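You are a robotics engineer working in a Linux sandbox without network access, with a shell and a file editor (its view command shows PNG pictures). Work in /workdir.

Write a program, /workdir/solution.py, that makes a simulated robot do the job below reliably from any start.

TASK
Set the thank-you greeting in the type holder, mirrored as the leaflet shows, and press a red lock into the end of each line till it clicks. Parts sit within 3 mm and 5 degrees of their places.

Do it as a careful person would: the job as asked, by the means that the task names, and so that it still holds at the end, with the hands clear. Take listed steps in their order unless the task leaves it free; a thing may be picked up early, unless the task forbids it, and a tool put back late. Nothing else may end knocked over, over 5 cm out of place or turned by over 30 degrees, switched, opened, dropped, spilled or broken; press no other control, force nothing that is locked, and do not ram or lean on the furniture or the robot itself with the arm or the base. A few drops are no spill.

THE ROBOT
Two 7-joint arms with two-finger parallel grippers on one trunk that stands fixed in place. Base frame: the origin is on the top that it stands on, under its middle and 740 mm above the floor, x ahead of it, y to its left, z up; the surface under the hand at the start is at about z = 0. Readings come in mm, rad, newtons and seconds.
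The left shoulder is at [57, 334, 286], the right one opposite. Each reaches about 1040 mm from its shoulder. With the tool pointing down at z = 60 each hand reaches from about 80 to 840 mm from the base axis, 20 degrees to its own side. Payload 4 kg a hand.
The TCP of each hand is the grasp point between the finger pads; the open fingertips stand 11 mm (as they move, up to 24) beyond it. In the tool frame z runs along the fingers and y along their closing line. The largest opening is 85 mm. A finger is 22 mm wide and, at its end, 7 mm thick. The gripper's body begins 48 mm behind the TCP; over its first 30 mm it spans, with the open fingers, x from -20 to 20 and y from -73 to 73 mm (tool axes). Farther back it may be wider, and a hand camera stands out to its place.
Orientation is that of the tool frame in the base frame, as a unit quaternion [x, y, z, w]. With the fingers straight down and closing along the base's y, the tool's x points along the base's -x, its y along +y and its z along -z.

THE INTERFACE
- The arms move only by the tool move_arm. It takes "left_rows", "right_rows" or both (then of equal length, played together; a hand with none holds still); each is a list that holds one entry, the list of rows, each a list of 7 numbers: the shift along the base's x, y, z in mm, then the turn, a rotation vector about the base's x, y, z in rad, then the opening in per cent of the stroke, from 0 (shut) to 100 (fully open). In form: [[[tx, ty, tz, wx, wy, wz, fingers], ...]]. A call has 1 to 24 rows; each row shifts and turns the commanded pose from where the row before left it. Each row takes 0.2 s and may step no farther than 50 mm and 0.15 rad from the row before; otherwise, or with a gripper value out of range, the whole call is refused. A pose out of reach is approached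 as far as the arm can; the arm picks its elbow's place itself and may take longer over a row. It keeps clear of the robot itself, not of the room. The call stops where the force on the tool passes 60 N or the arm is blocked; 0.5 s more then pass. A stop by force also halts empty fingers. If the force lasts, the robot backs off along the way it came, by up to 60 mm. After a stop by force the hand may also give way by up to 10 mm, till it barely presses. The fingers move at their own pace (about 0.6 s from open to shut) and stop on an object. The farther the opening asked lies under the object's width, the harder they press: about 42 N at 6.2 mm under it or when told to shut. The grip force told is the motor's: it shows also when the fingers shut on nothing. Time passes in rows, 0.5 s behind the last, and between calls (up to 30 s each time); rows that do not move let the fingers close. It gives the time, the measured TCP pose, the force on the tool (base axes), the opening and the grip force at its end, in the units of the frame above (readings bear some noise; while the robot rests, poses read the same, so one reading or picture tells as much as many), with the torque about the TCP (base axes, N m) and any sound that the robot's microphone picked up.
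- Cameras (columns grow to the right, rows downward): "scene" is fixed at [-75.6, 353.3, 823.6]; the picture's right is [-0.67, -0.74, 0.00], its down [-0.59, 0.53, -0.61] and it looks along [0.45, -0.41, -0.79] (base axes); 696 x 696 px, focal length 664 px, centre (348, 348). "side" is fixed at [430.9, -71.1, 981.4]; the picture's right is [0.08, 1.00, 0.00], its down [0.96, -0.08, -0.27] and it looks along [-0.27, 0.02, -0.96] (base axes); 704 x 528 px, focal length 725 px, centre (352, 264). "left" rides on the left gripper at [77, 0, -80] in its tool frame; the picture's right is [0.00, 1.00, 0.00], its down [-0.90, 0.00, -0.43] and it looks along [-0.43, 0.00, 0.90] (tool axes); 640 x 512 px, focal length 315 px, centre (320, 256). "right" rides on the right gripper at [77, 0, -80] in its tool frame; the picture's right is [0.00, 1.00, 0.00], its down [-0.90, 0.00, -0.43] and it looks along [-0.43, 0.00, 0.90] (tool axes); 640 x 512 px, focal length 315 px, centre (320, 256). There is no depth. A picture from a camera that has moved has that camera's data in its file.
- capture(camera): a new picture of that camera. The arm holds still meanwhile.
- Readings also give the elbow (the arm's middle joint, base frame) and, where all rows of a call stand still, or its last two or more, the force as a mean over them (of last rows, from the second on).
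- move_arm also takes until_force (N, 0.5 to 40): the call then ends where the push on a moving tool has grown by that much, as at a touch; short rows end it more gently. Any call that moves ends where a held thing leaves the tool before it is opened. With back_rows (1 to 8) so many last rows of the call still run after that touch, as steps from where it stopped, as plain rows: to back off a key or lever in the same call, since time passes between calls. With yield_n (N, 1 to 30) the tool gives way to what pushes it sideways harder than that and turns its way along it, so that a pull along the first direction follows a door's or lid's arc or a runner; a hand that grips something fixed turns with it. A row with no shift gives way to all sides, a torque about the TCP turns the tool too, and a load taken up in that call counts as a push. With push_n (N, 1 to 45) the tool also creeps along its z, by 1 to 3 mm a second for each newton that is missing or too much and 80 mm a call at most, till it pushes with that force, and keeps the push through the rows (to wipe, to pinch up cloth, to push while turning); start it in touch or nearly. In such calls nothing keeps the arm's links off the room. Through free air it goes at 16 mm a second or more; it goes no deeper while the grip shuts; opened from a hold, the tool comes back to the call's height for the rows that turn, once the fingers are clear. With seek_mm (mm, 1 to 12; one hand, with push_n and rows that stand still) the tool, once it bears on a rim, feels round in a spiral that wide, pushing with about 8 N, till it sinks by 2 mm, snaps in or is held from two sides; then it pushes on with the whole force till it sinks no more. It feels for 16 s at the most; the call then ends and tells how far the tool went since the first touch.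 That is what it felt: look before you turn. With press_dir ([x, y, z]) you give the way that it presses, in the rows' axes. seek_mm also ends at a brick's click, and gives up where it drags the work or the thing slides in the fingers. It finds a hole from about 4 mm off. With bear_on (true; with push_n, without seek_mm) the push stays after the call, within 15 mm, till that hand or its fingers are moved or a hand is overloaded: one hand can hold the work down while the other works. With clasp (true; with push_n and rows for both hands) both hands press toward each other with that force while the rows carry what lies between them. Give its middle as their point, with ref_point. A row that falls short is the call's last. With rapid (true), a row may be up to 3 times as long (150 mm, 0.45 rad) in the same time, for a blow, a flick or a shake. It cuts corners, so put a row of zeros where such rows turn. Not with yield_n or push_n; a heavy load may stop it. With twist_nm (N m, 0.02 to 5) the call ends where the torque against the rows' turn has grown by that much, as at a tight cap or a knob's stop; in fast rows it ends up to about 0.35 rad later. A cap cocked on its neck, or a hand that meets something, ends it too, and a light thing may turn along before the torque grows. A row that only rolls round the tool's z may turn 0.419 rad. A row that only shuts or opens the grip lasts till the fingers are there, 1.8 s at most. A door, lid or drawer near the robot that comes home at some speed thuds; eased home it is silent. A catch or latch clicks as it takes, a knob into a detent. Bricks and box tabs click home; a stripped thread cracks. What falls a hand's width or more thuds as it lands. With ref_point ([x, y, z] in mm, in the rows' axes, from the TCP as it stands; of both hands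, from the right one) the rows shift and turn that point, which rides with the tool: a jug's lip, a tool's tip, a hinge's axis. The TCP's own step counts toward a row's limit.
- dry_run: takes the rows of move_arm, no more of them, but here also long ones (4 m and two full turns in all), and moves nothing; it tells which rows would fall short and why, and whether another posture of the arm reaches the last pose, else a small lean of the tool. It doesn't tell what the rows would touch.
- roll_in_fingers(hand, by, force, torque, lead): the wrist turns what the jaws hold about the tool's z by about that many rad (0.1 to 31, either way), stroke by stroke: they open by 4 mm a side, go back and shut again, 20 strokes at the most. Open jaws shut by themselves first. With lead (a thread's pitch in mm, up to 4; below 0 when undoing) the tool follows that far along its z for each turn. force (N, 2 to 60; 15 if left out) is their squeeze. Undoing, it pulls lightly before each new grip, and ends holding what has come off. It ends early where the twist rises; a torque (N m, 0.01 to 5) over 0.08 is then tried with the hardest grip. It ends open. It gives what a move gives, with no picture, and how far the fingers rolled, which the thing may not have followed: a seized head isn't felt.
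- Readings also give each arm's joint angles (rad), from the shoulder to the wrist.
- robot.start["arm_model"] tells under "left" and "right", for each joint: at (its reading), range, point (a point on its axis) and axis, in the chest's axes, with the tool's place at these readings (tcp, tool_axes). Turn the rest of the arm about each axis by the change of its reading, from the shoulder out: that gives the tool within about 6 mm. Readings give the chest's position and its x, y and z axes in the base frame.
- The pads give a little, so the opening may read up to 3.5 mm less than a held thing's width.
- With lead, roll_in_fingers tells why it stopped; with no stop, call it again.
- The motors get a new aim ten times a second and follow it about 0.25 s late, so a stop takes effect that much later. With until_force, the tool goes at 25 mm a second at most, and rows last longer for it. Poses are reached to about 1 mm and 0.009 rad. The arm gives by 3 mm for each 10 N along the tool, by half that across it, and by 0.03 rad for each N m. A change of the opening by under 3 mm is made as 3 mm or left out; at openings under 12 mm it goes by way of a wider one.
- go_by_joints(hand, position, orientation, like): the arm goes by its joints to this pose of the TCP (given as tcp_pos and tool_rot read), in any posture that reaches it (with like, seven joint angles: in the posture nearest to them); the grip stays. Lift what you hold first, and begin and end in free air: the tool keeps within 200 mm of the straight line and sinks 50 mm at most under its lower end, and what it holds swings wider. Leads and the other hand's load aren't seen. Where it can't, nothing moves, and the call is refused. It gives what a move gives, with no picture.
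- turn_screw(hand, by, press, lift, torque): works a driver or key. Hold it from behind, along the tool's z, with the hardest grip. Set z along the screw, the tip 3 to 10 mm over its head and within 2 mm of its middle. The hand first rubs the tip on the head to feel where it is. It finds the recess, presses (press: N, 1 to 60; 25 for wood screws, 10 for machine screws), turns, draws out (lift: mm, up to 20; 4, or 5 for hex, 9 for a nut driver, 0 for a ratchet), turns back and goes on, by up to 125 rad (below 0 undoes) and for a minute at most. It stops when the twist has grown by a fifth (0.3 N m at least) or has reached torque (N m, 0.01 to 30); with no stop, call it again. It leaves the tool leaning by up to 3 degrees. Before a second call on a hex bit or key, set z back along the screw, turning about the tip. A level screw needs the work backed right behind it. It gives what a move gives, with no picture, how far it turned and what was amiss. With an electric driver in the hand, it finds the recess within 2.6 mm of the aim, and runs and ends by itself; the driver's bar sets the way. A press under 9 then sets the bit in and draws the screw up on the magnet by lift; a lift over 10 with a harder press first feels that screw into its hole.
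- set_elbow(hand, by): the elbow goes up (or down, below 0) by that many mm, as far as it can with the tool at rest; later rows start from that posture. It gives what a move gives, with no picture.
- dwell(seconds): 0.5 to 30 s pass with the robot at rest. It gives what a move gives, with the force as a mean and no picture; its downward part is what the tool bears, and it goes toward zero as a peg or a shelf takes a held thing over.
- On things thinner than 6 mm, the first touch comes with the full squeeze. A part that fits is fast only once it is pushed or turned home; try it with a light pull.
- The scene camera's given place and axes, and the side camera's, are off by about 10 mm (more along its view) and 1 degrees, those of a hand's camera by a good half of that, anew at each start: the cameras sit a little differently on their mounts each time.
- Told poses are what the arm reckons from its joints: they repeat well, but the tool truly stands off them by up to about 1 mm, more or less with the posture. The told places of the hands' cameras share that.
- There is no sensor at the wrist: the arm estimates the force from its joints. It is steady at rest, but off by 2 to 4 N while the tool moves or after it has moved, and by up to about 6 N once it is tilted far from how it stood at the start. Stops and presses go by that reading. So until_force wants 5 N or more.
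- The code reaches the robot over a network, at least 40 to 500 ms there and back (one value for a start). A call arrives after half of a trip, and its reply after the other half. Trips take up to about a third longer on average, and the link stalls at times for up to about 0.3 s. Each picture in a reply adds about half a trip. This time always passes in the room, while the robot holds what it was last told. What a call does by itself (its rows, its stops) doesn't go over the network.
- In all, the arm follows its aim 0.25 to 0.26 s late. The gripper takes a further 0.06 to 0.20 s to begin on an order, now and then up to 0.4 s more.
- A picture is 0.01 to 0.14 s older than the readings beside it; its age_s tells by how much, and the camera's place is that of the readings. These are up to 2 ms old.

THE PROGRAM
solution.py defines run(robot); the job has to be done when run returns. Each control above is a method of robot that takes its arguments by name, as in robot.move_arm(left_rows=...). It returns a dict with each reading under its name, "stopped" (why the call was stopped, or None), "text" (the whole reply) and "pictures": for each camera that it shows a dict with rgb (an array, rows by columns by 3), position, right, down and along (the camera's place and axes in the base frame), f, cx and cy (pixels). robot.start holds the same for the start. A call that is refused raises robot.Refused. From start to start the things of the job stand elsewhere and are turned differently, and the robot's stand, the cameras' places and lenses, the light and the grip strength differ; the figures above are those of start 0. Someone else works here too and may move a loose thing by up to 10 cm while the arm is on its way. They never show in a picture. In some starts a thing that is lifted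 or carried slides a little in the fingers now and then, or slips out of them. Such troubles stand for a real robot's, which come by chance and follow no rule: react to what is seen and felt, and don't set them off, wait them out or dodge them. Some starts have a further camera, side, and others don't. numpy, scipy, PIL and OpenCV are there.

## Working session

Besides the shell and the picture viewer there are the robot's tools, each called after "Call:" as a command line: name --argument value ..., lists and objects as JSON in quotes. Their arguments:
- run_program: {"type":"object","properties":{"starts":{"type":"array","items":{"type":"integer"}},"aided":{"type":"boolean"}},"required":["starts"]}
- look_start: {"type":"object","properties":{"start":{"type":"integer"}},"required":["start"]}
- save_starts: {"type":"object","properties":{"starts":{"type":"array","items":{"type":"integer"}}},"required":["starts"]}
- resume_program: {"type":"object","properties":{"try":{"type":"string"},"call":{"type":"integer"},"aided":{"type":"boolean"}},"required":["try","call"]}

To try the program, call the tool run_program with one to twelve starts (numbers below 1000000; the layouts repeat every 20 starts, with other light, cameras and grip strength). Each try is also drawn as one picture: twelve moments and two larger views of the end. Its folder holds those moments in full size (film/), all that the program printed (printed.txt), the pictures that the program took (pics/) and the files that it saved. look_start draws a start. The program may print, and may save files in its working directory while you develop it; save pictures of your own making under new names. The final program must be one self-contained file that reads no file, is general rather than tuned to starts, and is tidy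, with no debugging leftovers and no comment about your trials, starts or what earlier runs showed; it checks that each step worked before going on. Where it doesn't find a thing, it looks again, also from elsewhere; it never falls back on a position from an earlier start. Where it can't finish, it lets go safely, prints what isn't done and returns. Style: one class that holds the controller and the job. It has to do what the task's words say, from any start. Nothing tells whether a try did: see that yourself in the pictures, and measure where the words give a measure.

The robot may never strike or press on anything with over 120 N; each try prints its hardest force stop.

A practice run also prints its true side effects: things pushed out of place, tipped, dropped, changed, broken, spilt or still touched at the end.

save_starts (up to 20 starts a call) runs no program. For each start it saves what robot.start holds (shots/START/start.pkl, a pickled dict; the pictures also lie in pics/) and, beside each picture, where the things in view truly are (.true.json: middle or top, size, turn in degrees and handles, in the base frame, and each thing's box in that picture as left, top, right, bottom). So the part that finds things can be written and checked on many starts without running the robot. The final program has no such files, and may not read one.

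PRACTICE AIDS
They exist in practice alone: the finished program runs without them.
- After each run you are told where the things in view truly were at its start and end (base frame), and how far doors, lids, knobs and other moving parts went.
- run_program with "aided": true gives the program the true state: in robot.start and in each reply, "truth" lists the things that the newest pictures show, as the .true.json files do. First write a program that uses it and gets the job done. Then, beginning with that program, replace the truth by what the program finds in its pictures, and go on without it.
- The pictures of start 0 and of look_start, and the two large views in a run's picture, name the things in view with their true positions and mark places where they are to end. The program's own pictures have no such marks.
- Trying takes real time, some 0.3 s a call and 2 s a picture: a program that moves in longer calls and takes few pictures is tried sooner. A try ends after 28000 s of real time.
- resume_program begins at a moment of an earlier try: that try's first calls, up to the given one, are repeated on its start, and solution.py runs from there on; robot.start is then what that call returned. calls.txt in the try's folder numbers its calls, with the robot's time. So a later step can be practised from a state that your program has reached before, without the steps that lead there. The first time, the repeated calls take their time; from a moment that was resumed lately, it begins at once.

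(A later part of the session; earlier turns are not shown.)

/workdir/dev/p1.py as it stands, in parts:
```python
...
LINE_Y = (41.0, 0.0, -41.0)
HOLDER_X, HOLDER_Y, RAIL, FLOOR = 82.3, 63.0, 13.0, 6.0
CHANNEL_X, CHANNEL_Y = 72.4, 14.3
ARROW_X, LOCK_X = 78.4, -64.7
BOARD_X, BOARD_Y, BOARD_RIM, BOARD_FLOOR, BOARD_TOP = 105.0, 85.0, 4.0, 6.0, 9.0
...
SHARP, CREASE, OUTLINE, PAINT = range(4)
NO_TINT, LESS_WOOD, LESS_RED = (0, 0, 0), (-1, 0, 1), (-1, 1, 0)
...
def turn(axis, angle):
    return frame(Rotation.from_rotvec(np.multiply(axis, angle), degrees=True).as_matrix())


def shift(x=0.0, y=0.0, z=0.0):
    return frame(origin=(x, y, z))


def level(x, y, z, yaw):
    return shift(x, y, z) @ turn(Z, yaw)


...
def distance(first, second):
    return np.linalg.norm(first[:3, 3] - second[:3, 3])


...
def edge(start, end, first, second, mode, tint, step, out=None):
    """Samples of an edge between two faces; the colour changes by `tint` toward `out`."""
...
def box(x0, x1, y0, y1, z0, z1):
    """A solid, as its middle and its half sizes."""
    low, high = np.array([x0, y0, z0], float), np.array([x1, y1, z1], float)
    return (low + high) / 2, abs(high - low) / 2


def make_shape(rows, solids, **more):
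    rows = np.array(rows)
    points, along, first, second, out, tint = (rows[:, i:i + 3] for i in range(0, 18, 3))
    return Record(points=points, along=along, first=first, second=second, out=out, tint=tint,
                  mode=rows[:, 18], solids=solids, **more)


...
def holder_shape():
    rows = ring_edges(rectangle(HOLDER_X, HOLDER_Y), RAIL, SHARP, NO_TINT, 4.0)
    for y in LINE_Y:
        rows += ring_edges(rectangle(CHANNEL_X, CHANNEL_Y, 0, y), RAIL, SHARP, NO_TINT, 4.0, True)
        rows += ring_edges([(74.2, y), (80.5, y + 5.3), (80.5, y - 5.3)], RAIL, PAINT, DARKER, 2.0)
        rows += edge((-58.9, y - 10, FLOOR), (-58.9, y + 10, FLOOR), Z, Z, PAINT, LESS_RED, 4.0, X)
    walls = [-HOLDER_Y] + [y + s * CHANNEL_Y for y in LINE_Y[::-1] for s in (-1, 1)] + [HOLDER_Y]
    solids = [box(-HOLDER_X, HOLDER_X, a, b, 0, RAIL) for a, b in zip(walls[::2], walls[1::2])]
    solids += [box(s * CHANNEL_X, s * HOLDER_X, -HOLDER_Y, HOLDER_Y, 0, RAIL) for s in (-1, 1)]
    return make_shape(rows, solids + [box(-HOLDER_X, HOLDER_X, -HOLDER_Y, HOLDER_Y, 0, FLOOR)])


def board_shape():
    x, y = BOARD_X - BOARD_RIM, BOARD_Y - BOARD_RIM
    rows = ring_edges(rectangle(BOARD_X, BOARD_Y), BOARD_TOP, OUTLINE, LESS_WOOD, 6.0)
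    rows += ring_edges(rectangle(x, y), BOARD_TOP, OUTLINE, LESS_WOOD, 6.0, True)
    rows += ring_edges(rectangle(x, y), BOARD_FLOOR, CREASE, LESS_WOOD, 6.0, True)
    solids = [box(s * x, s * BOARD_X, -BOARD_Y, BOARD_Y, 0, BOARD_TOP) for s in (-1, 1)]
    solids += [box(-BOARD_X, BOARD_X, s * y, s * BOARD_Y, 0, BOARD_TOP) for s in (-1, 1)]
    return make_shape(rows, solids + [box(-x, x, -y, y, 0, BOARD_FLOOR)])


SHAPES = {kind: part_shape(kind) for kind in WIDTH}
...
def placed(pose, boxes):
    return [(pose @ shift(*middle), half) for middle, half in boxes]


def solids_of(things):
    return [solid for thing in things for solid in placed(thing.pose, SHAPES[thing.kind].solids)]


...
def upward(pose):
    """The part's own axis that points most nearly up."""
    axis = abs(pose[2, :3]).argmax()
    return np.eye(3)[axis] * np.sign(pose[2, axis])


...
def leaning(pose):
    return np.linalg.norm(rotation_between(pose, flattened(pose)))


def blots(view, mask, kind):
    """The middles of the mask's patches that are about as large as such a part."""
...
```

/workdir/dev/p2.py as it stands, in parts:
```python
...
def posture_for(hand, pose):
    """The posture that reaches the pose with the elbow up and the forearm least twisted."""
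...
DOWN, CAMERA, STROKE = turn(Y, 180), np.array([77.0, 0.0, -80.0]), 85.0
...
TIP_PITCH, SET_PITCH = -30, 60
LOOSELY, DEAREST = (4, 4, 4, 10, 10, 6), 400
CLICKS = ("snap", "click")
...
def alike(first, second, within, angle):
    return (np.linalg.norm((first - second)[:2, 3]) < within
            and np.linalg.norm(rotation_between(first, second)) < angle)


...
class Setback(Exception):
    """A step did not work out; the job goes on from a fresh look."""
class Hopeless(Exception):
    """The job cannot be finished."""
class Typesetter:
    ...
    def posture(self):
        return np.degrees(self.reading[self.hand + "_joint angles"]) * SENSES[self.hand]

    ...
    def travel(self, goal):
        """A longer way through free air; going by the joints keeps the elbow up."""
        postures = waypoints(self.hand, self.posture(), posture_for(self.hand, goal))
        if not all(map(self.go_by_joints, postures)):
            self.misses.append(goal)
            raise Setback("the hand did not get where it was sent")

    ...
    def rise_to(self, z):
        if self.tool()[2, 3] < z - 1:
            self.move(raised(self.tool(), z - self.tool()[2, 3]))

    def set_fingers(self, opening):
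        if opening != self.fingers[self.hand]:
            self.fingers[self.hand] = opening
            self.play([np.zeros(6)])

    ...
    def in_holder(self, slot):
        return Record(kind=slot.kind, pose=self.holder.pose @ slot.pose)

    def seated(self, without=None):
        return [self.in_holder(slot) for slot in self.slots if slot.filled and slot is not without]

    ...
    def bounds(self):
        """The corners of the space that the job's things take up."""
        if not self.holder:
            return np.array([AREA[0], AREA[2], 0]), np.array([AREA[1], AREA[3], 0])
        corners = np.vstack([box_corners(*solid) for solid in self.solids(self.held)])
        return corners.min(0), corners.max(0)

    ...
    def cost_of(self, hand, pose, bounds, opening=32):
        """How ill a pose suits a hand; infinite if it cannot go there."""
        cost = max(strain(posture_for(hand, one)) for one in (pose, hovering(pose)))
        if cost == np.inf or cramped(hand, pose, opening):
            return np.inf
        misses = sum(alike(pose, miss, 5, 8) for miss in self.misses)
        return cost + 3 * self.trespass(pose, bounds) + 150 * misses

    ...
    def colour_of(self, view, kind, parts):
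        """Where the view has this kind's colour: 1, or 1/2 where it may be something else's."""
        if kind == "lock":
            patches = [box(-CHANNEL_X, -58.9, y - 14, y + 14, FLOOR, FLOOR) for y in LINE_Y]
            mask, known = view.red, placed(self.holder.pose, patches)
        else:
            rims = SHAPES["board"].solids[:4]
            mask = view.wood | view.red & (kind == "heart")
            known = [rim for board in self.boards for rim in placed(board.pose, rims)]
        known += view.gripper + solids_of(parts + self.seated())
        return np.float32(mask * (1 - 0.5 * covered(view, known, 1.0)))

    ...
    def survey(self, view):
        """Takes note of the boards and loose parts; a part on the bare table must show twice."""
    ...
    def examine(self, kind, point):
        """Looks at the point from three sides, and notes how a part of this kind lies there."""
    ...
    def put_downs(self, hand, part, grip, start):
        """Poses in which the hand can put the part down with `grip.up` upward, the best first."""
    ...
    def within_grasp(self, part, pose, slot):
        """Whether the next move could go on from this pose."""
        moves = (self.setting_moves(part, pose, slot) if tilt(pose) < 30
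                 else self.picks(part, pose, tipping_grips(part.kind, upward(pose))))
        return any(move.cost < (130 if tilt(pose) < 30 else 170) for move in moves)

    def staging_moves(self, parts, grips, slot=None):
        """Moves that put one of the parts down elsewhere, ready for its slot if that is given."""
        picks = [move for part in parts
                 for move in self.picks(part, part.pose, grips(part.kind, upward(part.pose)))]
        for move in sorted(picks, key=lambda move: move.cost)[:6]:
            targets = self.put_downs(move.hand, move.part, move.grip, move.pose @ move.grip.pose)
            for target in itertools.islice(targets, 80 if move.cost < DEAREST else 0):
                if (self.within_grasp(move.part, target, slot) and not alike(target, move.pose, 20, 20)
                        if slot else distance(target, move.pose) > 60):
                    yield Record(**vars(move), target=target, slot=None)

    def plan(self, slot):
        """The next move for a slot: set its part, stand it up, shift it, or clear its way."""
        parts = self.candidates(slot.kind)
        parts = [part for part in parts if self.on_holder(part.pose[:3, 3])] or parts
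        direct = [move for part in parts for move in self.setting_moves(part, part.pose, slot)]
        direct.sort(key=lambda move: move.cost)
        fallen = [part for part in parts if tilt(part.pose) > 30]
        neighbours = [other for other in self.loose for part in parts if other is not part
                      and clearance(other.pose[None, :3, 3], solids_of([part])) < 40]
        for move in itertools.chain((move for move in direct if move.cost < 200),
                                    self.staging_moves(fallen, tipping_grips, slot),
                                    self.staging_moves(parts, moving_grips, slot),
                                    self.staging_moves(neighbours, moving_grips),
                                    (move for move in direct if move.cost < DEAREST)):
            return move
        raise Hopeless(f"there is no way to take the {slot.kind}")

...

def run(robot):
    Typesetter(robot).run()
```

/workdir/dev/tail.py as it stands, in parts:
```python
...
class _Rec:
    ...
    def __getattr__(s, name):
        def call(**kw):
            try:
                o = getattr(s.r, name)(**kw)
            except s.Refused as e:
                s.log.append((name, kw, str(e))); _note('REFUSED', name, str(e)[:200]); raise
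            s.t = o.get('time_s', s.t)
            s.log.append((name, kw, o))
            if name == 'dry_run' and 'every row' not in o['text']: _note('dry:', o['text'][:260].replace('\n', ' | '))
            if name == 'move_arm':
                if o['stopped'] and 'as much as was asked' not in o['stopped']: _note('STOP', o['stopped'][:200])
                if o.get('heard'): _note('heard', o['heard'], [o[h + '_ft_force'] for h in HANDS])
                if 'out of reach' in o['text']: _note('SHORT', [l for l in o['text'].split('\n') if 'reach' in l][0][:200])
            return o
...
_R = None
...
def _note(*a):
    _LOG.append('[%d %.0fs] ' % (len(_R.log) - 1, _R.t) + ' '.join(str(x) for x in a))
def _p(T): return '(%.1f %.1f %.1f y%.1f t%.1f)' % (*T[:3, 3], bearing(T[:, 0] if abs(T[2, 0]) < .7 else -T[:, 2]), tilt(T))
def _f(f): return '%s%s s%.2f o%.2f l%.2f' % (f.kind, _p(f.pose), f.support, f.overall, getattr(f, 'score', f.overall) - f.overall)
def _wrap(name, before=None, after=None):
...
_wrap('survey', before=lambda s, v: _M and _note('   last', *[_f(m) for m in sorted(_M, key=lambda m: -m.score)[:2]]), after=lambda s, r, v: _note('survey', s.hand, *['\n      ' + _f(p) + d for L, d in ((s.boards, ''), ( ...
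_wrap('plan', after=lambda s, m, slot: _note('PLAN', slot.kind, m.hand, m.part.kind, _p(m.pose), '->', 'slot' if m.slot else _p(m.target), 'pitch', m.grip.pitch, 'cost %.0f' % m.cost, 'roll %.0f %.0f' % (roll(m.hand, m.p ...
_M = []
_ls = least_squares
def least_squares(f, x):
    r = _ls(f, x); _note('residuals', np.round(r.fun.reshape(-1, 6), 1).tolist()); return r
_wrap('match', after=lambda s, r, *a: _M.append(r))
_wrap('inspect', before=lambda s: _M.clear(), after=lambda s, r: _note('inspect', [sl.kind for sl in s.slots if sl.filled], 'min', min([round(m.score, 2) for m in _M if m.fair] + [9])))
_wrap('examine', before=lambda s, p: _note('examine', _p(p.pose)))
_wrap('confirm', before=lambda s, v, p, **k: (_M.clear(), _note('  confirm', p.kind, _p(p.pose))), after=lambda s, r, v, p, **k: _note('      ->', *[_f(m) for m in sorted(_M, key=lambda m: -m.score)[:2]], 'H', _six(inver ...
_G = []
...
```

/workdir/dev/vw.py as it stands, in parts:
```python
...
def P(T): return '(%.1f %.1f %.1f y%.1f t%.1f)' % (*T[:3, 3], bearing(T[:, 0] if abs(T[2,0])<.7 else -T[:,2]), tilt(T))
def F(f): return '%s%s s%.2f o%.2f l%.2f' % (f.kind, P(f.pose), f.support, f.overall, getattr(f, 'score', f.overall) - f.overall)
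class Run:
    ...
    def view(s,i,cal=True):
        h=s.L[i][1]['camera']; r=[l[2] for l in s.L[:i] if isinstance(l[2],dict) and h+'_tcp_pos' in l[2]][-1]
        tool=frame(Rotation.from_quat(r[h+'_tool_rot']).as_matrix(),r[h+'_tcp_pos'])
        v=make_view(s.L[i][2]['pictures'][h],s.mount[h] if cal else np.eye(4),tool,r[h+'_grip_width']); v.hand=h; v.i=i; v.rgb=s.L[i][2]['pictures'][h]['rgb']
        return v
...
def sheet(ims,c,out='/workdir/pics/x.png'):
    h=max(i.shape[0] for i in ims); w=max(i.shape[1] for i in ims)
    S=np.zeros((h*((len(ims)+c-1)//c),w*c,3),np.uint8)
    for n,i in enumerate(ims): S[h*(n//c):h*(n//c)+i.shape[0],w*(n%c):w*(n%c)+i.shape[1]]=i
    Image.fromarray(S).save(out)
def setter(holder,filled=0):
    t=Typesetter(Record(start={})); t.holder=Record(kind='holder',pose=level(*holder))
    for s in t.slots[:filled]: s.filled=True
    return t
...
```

```bash
cd /workdir && python3 - <<'E'
s=open('dev/p2.py').read()
def rep(a,b):
    global s
    assert s.count(a)==1,(s.count(a),a)
    s=s.replace(a,b)
def between(a,b,new):
    global s
    assert s.count(a)==1,(s.count(a),a)
    i=s.index(a); j=s.index(b,i)
    s=s[:i]+new+s[j:]
between('    def staging_moves','    def plan(','''    def staging_moves(self, parts, grips, limit, slot=None):
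        """Moves that put one of the parts down elsewhere, ready for its slot if that is given."""
        picks = [move for part in parts
                 for move in self.picks(part, part.pose, grips(part.kind, upward(part.pose)))
                 if move.cost < limit]
        for move in sorted(picks, key=lambda move: move.cost)[:6]:
            targets = self.put_downs(move.hand, move.part, move.grip, move.pose @ move.grip.pose)
            for target in itertools.islice(targets, 80):
                if slot:
                    helps = (not alike(target, move.pose, 20, 20)
                             and self.within_grasp(move.part, target, slot))
                else:
                    helps = distance(target, move.pose) > 60
                if helps:
                    yield Record(**vars(move), target=target, slot=None)

''')
between('        for move in itertools.chain((move for move in direct if move.cost < 200),','        raise Hopeless(f"there is no way to take','''        for limit in (200, 450):
            for move in itertools.chain((move for move in direct if move.cost < limit),
                                        self.staging_moves(fallen, tipping_grips, limit, slot),
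                                        self.staging_moves(parts, moving_grips, limit, slot),
                                        self.staging_moves(neighbours, moving_grips, limit)):
                return move
''')
rep('LOOSELY, DEAREST = (4, 4, 4, 10, 10, 6), 400','LOOSELY = (4, 4, 4, 10, 10, 6)')
open('dev/p2.py','w').write(s)

s=open('dev/tail.py').read()
rep("""if name == 'move_arm':""","""if name in ('move_arm', 'go_by_joints'):""")
rep("""'roll %.0f %.0f' % (roll(m.hand, m.pose @ m.grip.pose), roll(m.hand, m.target @ m.grip.pose))""","""*[posture_for(m.hand, p @ m.grip.pose)[4:].round().astype(int).tolist() for p in (m.pose, m.target)]""")
between("def least_squares(f, x):","_wrap('match'","""def least_squares(f, x, **k):
    r = _ls(f, x, **k)
    if not k: _note('residual', abs(r.fun).max().round(1))
    return r
""")
between("_wrap('examine'","_wrap('confirm'","""def _truth(point):
    for n, k, o in _R.log[::-1]:
        if isinstance(o, dict) and o.get('truth'):
            T = o['truth']; T = T['things'] if isinstance(T, dict) else T
            t = min(T, key=lambda t: np.linalg.norm(np.subtract(t['centre'], point)))
            return 'TRUE %s %s y%s t%s %s' % (t['name'], t['centre'], t['yaw'], t['tilt'], t['foot_top_z'])
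    return ''
def _up(T): return 'up%s lean%.0f' % (upward(T).astype(int).tolist(), leaning(T))
def _rivals():
    L = sorted([m for m in _M if len(m.matches) > 1], key=lambda m: -m.score)
    R = [m for m in L if abs(upward(m.pose) - upward(L[0].pose))[2] > 0.5 or m.pose[:3, 2] @ L[0].pose[:3, 2] < 0.5]
    return [_f(m) + ' ' + _up(m.pose) for m in L[:1] + R[:1]]
_wrap('examine', before=lambda s, k, p: (_M.clear(), _note('examine', k, np.round(p))), after=lambda s, r, k, p: _note('      =>', *[_f(m) for m in s.loose[-1:] if hasattr(m, 'matches') and len(m.matches) > 1 and distance(m.pose, shift(*p)) < 40], '|', *_rivals(), _truth(p)))
_wrap('search', before=lambda s, k: _note('search', k))
_wrap('go_by_joints', after=lambda s, r, q: r and abs(s.posture() - q).max() > 12 and _note('POSTURE', s.hand, q.round(), s.posture().round()))
""")
s=s.replace("def run(robot):","""#DROPS
def run(robot):""")
open('dev/tail.py','w').write(s)
E
cat > dev/drops.py <<'E'
_rng = None
_seat = Typesetter.seat
_dropped = {}
def _seat_or_drop(self, slot):
    global _rng
    if _rng is None: _rng = np.random.default_rng(int(abs(_R.start['left_tcp_pos'][0]) * 1000))
    n = _dropped.get(id(slot), 0)
    if n < (2 if slot.kind == 'border' else 1) and _rng.random() < (0.9 if slot.kind == 'border' else _DROP):
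        _dropped[id(slot)] = n + 1
        tool, end = self.tool(), self.in_holder(slot).pose
        for _ in range(30):
            p = tool[:3, 3] + _rng.uniform(0, 1.05) * (end - tool)[:3, 3] + _rng.normal(0, 12, 3)
            a = _rng.uniform(0, 6.28); lean = _rng.uniform(10, 60)
            axis = (np.cos(a), np.sin(a), 0) if slot.kind != 'border' else _rng.choice([-1, 1]) * tool[:3, 0]
            pose = turn(Z, _rng.uniform(-60, 60)) @ turn(axis, lean if slot.kind != 'border' else _rng.uniform(40, 62)) @ tool
            pose[:3, 3] = (p[0], p[1], 88 + 0.3 * lean)
            if self.cost_of(self.hand, pose, self.bounds(), STROKE) < 30:
                self.travel(pose); _note('DROP', slot.kind, _p(pose))
                held, self.held = self.held, None
                self.set_fingers(60); self.rise_to(130); self.set_fingers(0)
                raise Setback('dropped on purpose')
    return _seat(self, slot)
Typesetter.seat = _seat_or_drop
E
cat > dev/build.sh <<'E'
#!/bin/bash
cd /workdir
if [ "$1" = final ]; then cat dev/p1.py dev/p2.py > solution.py
elif [ "$1" = drops ]; then (cat dev/p1.py dev/p2.py dev/tail.py; echo "_DROP = $2"; cat dev/drops.py) > solution.py
else cat dev/p1.py dev/p2.py dev/tail.py > solution.py; fi
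python3 -c "import solution" && wc -l solution.py; rm -rf __pycache__
E
dev/build.sh; python3 dev/plansim.py | sed -n 2p; python3 -m pyflakes solution.py 2>&1 | head
cat > /tmp/t.py <<'E'
import sys; sys.path.insert(0,'/workdir/dev')
from vw import *
for run,ids,kind,pt in (('9.2',(131,140),'N',(232,112,18)),('9.3',(167,170,173),'heart',(221,-22,12))):
    R=Run(run); V=[R.view(max(c for c in R.caps if c<=i)) for i in ids]
    h=[float(x) for x in re.findall(r'calibrated \w+ \[.*?\] \((\S+) (\S+) (\S+) y(\S+) ',R.notes)[-1]]
    t=setter(h,3 if kind=='N' else 9)
    t.boards=[Record(kind='board',pose=level(*map(float,m))) for m in re.findall(r'board\((\S+) (\S+) (\S+) y(\S+) ',R.notes)]
    for v in V: t.survey(v); print([b.round() for b in blots(v,t.colour_of(v,kind,t.loose),kind)])
    it=iter(V+[None]); t.look_at=lambda *a:next(it); t.use=lambda h:0; t.posture=lambda:np.zeros(7)
    t0=time.time(); t.examine(kind,np.array(pt,float)); print(F(t.loose[-1]),upward(t.loose[-1].pose),time.time()-t0)
E
python3 /tmp/t.py
```

```text
1732 solution.py
1 Tr, Hl, Al, Nr, Kr, heartr, Yr, Or, Ur, heartr, borderl, lockr* 129/-30, lockr, lockr*, lockr* 99/-30, lockr, lockr*, lockl* 148/-30, lockl 2s
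python3.13: No module named pyflakes
[array([ 229., -197.,   18.]), array([231., 119.,  18.]), array([334., 153.,  18.])]
[array([ 466., -158.,   18.]), array([ 432., -116.,   18.]), array([ 471., -114.,   18.]), array([231., 113.,  18.])]
N(231.7 111.8 18.5 y7.4 t179.9) s0.67 o0.71 l0.70 [-0. -0. -1.] 2.830845355987549
[array([ 184., -268.,   18.]), array([220., -84.,  18.]), array([220., -25.,  18.])]
[array([ 183., -277.,   18.]), array([ 213., -163.,   18.]), array([ 218., -123.,   18.]), array([223., -85.,  18.]), array([220., -24.,  18.])]
[array([ 183., -281.,   18.]), array([ 214., -162.,   18.]), array([ 213., -123.,   18.]), array([221., -84.,  18.]), array([220., -24.,  18.]), array([292., 106.,  18.])]
heart(220.2 -22.6 12.1 y167.0 t89.9) s0.76 o0.80 l0.70 [-1. -0. -0.] 4.513063430786133
```

```bash
cd /workdir && cat > /tmp/t.py <<'E'
import sys; sys.path.insert(0,'/workdir/dev')
from vw import *
R=Run('9.3'); V=[R.view(i) for i in (167,173)]
h=[float(x) for x in re.findall(r'calibrated \w+ \[.*?\] \((\S+) (\S+) (\S+) y(\S+) ',R.notes)[-1]]
t=setter(h,9)
t.boards=[Record(kind='board',pose=level(*map(float,m))) for m in re.findall(r'board\((\S+) (\S+) (\S+) y(\S+) ',R.notes)]
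print(h,[P(b.pose) for b in t.boards])
ims=[]
for v in V:
    t.survey(v); ims+= [v.rgb[::-1,::-1],np.dstack([np.uint8(255*t.colour_of(v,'heart',t.loose))]*3)[::-1,::-1]]
sheet(ims,2)
E
python3 /tmp/t.py
```

```text
[154.1, -114.7, 0.0, 172.6] ['(235.1 108.9 0.0 y90.2 t0.0)', '(229.8 -326.4 0.0 y84.3 t0.0)']
```

View /workdir/pics/x.png

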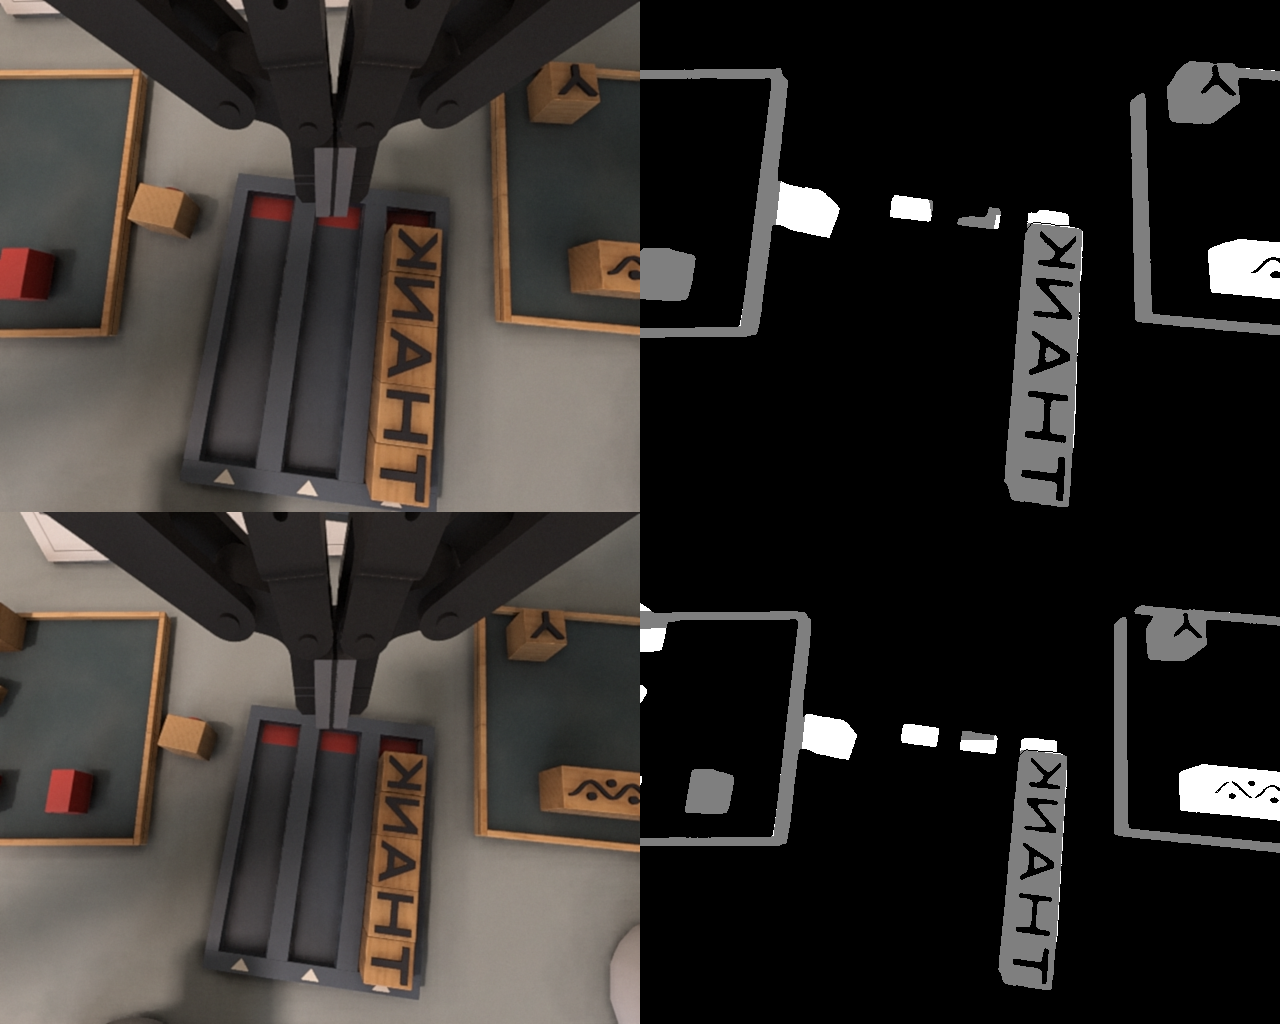

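```bash
cd /workdir && cat > dev/ed.py <<'E'
class Ed:
    def __init__(s,f): s.f='/workdir/dev/'+f; s.s=open(s.f).read()
    def rep(s,a,b):
        assert s.s.count(a)==1,(s.s.count(a),a); s.s=s.s.replace(a,b)
    def between(s,a,b,new):
        assert s.s.count(a)==1,(s.s.count(a),a); i=s.s.index(a); j=s.s.index(b,i); s.s=s.s[:i]+new+s.s[j:]
    def save(s): open(s.f,'w').write(s.s)
E
cd dev && python3 - <<'E'
from ed import Ed
e=Ed('p2.py')
e.between('''        if kind == "lock":
            patches''','        return np.float32(mask *','''        mask = {"lock": view.red, "heart": view.red | view.wood}.get(kind, view.wood)
        known = view.gripper + solids_of(parts + self.seated())
        known += placed(self.holder.pose, SHAPES["holder"].patches)
        for board in self.boards if kind != "lock" else ():
            known += placed(board.pose, SHAPES["board"].rims)
''')
e.save()
e=Ed('p1.py')
e.rep('''    return make_shape(rows, solids + [box(-HOLDER_X, HOLDER_X, -HOLDER_Y, HOLDER_Y, 0, FLOOR)])''','''    solids += [box(-HOLDER_X, HOLDER_X, -HOLDER_Y, HOLDER_Y, 0, FLOOR)]
    patches = [box(-CHANNEL_X, PATCH_X, y - CHANNEL_Y, y + CHANNEL_Y, FLOOR, FLOOR) for y in LINE_Y]
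    return make_shape(rows, solids, patches=patches)''')
e.rep('''        rows += edge((-58.9, y - 10, FLOOR), (-58.9, y + 10, FLOOR), Z, Z, PAINT, LESS_RED, 4.0, X)''','''        rows += edge((PATCH_X, y - 10, FLOOR), (PATCH_X, y + 10, FLOOR),
                     Z, Z, PAINT, LESS_RED, 4.0, X)''')
e.rep('ARROW_X, LOCK_X = 78.4, -64.7','ARROW_X, PATCH_X, LOCK_X = 78.4, -58.9, -64.7')
e.rep('''    solids = [box(s * x, s * BOARD_X, -BOARD_Y, BOARD_Y, 0, BOARD_TOP) for s in (-1, 1)]
    solids += [box(-BOARD_X, BOARD_X, s * y, s * BOARD_Y, 0, BOARD_TOP) for s in (-1, 1)]
    return make_shape(rows, solids + [box(-x, x, -y, y, 0, BOARD_FLOOR)])''','''    rims = [box(s * x, s * BOARD_X, -BOARD_Y, BOARD_Y, 0, BOARD_TOP) for s in (-1, 1)]
    rims += [box(-BOARD_X, BOARD_X, s * y, s * BOARD_Y, 0, BOARD_TOP) for s in (-1, 1)]
    return make_shape(rows, rims + [box(-x, x, -y, y, 0, BOARD_FLOOR)], rims=rims)''')
e.save()
E
./build.sh
```

```text
1732 solution.py
```

Call:
run_program --starts '[1,2,3,4]'

```text
start 1: the program ran to its end; ended at 989 s after 606 calls; force stops 0; side effects: none; picture: runs/012_start1/film.png
truly, at the start (base frame, mm): type holder middle [236.0, -1.0, 7.0], turned -178.0 degrees; letter t block middle [235.0, 272.0, 18.0], turned -90.0 degrees; letter h block middle [238.0, -204.0, 18.0], turned -92.0 degrees; letter a block middle [276.0, -287.0, 18.0], turned -82.0 degrees; letter n block middle [239.0, 181.0, 18.0], turned -103.0 degrees; letter k block middle [287.0, 272.0, 18.0], turned -90.0 degrees; heart type block middle [287.0, 148.0, 18.0], turned -90.0 degrees; letter y block middle [242.0, -118.0, 18.0], turned -6.0 degrees; letter o block middle [291.0, 222.0, 18.0], turned 23.0 degrees; letter u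 block middle [188.0, 188.0, 18.0], turned -113.0 degrees; heart type block middle [290.0, -205.0, 18.0], turned -92.0 degrees; wavy border stamp middle [186.0, -202.0, 18.0], turned -92.0 degrees; line lock middle [291.0, 329.0, 7.0], turned -89.0 degrees; line lock middle [191.0, 238.0, 13.0], turned 144.0 degrees; line lock middle [141.0, 95.0, 7.0], turned 47.0 degrees; type holder leaflet middle [465.0, -27.0, 133.0], turned -93.0 degrees
truly, at the end (base frame, mm): type holder middle [235.0, -1.0, 7.0], turned -178.0 degrees; letter t block middle [176.0, -44.0, 18.0], turned -178.0 degrees; letter h block middle [202.0, -44.0, 18.0], turned -178.0 degrees; letter a block middle [229.0, -43.0, 18.0], turned -178.0 degrees; letter n block middle [256.0, -42.0, 18.0], turned -178.0 degrees; letter k block middle [281.0, -41.0, 18.0], turned -178.0 degrees; heart type block middle [175.0, -3.0, 18.0], turned -178.0 degrees; letter y block middle [201.0, -3.0, 18.0], turned -178.0 degrees; letter o block middle [228.0, -2.0, 18.0], turned 2.0 degrees; letter u block middle [255.0, -1.0, 18.0], turned -178.0 degrees; heart type block middle [280.0, 0.0, 18.0], turned -178.0 degrees; wavy border stamp middle [226.0, 39.0, 18.0], turned -178.0 degrees; line lock middle [299.0, 42.0, 16.0], turned 2.0 degrees; line lock middle [302.0, -40.0, 16.0], turned 2.0 degrees; line lock middle [300.0, 1.0, 16.0], turned 2.0 degrees
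[450] Trying again: something is in the way under the lock.
[455] Trying again: something is in the way under the lock.
[460] Trying again: something is in the way under the lock.
[606] The greeting is set and locked.
cpu 37 s, sim 989 s, calls 607

start 2: the program ran to its end; ended at 793 s after 452 calls; force stops 0; side effects: none; picture: runs/012_start2/film.png
truly, at the start (base frame, mm): type holder middle [222.0, -42.0, 7.0], turned 2.0 degrees; letter t block middle [287.0, 212.0, 18.0], turned -102.0 degrees; letter h block middle [279.0, -207.0, 18.0], turned -7.0 degrees; letter a block middle [335.0, -330.0, 18.0], turned 81.0 degrees; letter n block middle [242.0, 117.0, 18.0], turned 115.0 degrees; letter k block middle [224.0, 163.0, 18.0], turned 80.0 degrees; heart type block middle [294.0, 81.0, 18.0], turned 25.0 degrees; letter y block middle [283.0, -275.0, 18.0], turned 116.0 degrees; letter o block middle [337.0, 160.0, 18.0], turned -90.0 degrees; letter u block middle [339.0, 98.0, 18.0], turned -94.0 degrees; heart type block middle [337.0, -280.0, 18.0], turned -90.0 degrees; wavy border stamp middle [232.0, -247.0, 18.0], turned 95.0 degrees; line lock middle [250.0, 244.0, 13.0], turned -85.0 degrees; line lock middle [225.0, 203.0, 13.0], turned 79.0 degrees; line lock middle [164.0, 80.0, 7.0], turned 26.0 degrees; type holder leaflet middle [529.0, 18.0, 133.0], turned -101.0 degrees
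truly, at the end (base frame, mm): type holder middle [223.0, -42.0, 7.0], turned 2.0 degrees; letter t block middle [282.0, 2.0, 18.0], turned 2.0 degrees; letter h block middle [257.0, 1.0, 18.0], turned 2.0 degrees; letter a block middle [229.0, 0.0, 18.0], turned 2.0 degrees; letter n block middle [202.0, -1.0, 18.0], turned -178.0 degrees; letter k block middle [177.0, -2.0, 18.0], turned 2.0 degrees; heart type block middle [283.0, -40.0, 18.0], turned 2.0 degrees; letter y block middle [257.0, -41.0, 18.0], turned 2.0 degrees; letter o block middle [230.0, -41.0, 18.0], turned -178.0 degrees; letter u block middle [203.0, -43.0, 18.0], turned 2.0 degrees; heart type block middle [178.0, -44.0, 18.0], turned 2.0 degrees; wavy border stamp middle [232.0, -82.0, 18.0], turned 2.0 degrees; line lock middle [156.0, -3.0, 16.0], turned 2.0 degrees; line lock middle [280.0, 185.0, 13.0], turned 115.0 degrees; line lock middle [260.0, 126.0, 13.0], turned 43.0 degrees
[65] Trying again: the H is not where it was.
[436] Trying again: the hand did not get where it was sent.
[438] Trying again: the hand did not get where it was sent.
[439] Trying again: the hand did not get where it was sent.
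[440] Trying again: the hand did not get where it was sent.
[441] Trying again: the hand did not get where it was sent.
[442] Trying again: the hand did not get where it was sent.
[443] Trying again: the hand did not get where it was sent.
[444] Trying again: the hand did not get where it was sent.
[444] Giving up: advance failed 8 times.
[452] Not done: lock, lock.
cpu 28 s, sim 793 s, calls 453

start 3: the program ran to its end; ended at 1092 s after 542 calls; force stops 0; side effects: none; picture: runs/012_start3/film.png
truly, at the start (base frame, mm): type holder middle [154.0, -115.0, 7.0], turned 172.0 degrees; letter t block middle [235.0, 172.0, 18.0], turned -90.0 degrees; letter h block middle [237.0, -262.0, 18.0], turned 62.0 degrees; letter a block middle [286.0, -323.0, 18.0], turned 23.0 degrees; letter n block middle [235.0, 48.0, 18.0], turned -90.0 degrees; letter k block middle [281.0, 189.0, 18.0], turned 12.0 degrees; heart type block middle [297.0, 34.0, 18.0], turned 43.0 degrees; letter y block middle [293.0, -262.0, 18.0], turned 86.0 degrees; letter o block middle [302.0, 125.0, 18.0], turned 92.0 degrees; letter u block middle [250.0, 130.0, 18.0], turned 163.0 degrees; heart type block middle [230.0, -393.0, 18.0], turned 174.0 degrees; wavy border stamp middle [178.0, -320.0, 18.0], turned -96.0 degrees; line lock middle [191.0, 184.0, 13.0], turned -16.0 degrees; line lock middle [183.0, 110.0, 16.0], turned -90.0 degrees; line lock middle [183.0, 48.0, 16.0], turned -90.0 degrees; type holder leaflet middle [470.0, -102.0, 133.0], turned -89.0 degrees
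truly, at the end (base frame, mm): type holder middle [154.0, -115.0, 7.0], turned 172.0 degrees; letter t block middle [88.0, -147.0, 18.0], turned 172.0 degrees; letter h block middle [113.0, -151.0, 18.0], turned -7.0 degrees; letter a block middle [140.0, -155.0, 18.0], turned 173.0 degrees; letter n block middle [167.0, -158.0, 18.0], turned 172.0 degrees; letter k block middle [193.0, -162.0, 18.0], turned 172.0 degrees; heart type block middle [94.0, -107.0, 18.0], turned 172.0 degrees; letter y block middle [119.0, -111.0, 18.0], turned 172.0 degrees; letter o block middle [147.0, -114.0, 18.0], turned -8.0 degrees; letter u block middle [173.0, -118.0, 18.0], turned 172.0 degrees; heart type block middle [199.0, -121.0, 18.0], turned 173.0 degrees; wavy border stamp middle [152.0, -73.0, 18.0], turned 172.0 degrees; line lock middle [224.0, -83.0, 16.0], turned -7.0 degrees; line lock middle [218.0, -123.0, 16.0], turned -7.0 degrees; line lock middle [213.0, -164.0, 16.0], turned -7.0 degrees
[111] Trying again: the A slipped out of the fingers.
[134] Trying again: the fingers missed the A.
[157] Trying again: the hand did not get where it was sent.
[158] Trying again: the hand did not get where it was sent.
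[159] Trying again: the hand did not get where it was sent.
[160] Trying again: the hand did not get where it was sent.
[542] The greeting is set and locked.
cpu 45 s, sim 1092 s, calls 543

start 4: the program ran to its end; ended at 794 s after 444 calls; force stops 0; side effects: none; picture: runs/012_start4/film.png
truly, at the start (base frame, mm): type holder middle [174.0, -86.0, 7.0], turned 9.0 degrees; letter t block middle [244.0, 244.0, 18.0], turned 171.0 degrees; letter h block middle [231.0, -263.0, 18.0], turned -177.0 degrees; letter a block middle [236.0, -325.0, 18.0], turned -30.0 degrees; letter n block middle [228.0, 77.0, 18.0], turned -87.0 degrees; letter k block middle [287.0, 222.0, 18.0], turned -90.0 degrees; heart type block middle [287.0, 98.0, 18.0], turned -90.0 degrees; letter y block middle [287.0, -218.0, 18.0], turned -90.0 degrees; letter o block middle [287.0, 160.0, 18.0], turned -90.0 degrees; letter u block middle [235.0, 160.0, 18.0], turned -90.0 degrees; heart type block middle [290.0, -264.0, 18.0], turned 77.0 degrees; wavy border stamp middle [183.0, -280.0, 18.0], turned -90.0 degrees; line lock middle [182.0, 201.0, 13.0], turned -52.0 degrees; line lock middle [183.0, 160.0, 16.0], turned -90.0 degrees; line lock middle [183.0, 98.0, 16.0], turned -90.0 degrees; type holder leaflet middle [480.0, 41.0, 133.0], turned -85.0 degrees
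truly, at the end (base frame, mm): type holder middle [174.0, -86.0, 7.0], turned 9.0 degrees; letter t block middle [228.0, -37.0, 18.0], turned 9.0 degrees; letter h block middle [203.0, -40.0, 18.0], turned -171.0 degrees; letter a block middle [176.0, -44.0, 18.0], turned 9.0 degrees; letter n block middle [149.0, -48.0, 18.0], turned -171.0 degrees; letter k block middle [124.0, -52.0, 18.0], turned 9.0 degrees; heart type block middle [130.0, -94.0, 18.0], turned 9.0 degrees; letter y block middle [209.0, -81.0, 18.0], turned 9.0 degrees; letter o block middle [182.0, -85.0, 18.0], turned -171.0 degrees; letter u block middle [155.0, -90.0, 18.0], turned 9.0 degrees; heart type block middle [234.0, -76.0, 18.0], turned 9.0 degrees; wavy border stamp middle [188.0, -125.0, 18.0], turned 9.0 degrees; line lock middle [117.0, -137.0, 16.0], turned 9.0 degrees; line lock middle [110.0, -96.0, 16.0], turned -171.0 degrees; line lock middle [104.0, -56.0, 16.0], turned -171.0 degrees
[93] Trying again: the A is not where it was.
[444] The greeting is set and locked.
cpu 30 s, sim 794 s, calls 445
```

```bash
cd /workdir; tail -n 12 runs/012_start*/printed.txt | cut -c1-200
```

```text
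==> runs/012_start1/printed.txt <==
[450] Trying again: something is in the way under the lock.
[455] Trying again: something is in the way under the lock.
[460] Trying again: something is in the way under the lock.
[606] The greeting is set and locked.
cpu 37 s, sim 989 s, calls 607

==> runs/012_start2/printed.txt <==
[65] Trying again: the H is not where it was.
[436] Trying again: the hand did not get where it was sent.
[438] Trying again: the hand did not get where it was sent.
[439] Trying again: the hand did not get where it was sent.
[440] Trying again: the hand did not get where it was sent.
[441] Trying again: the hand did not get where it was sent.
[442] Trying again: the hand did not get where it was sent.
[443] Trying again: the hand did not get where it was sent.
[444] Trying again: the hand did not get where it was sent.
[444] Giving up: advance failed 8 times.
[452] Not done: lock, lock.
cpu 28 s, sim 793 s, calls 453

==> runs/012_start3/printed.txt <==
[111] Trying again: the A slipped out of the fingers.
[134] Trying again: the fingers missed the A.
[157] Trying again: the hand did not get where it was sent.
[158] Trying again: the hand did not get where it was sent.
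[159] Trying again: the hand did not get where it was sent.
[160] Trying again: the hand did not get where it was sent.
[542] The greeting is set and locked.
cpu 45 s, sim 1092 s, calls 543

==> runs/012_start4/printed.txt <==
[93] Trying again: the A is not where it was.
[444] The greeting is set and locked.
cpu 30 s, sim 794 s, calls 445
```

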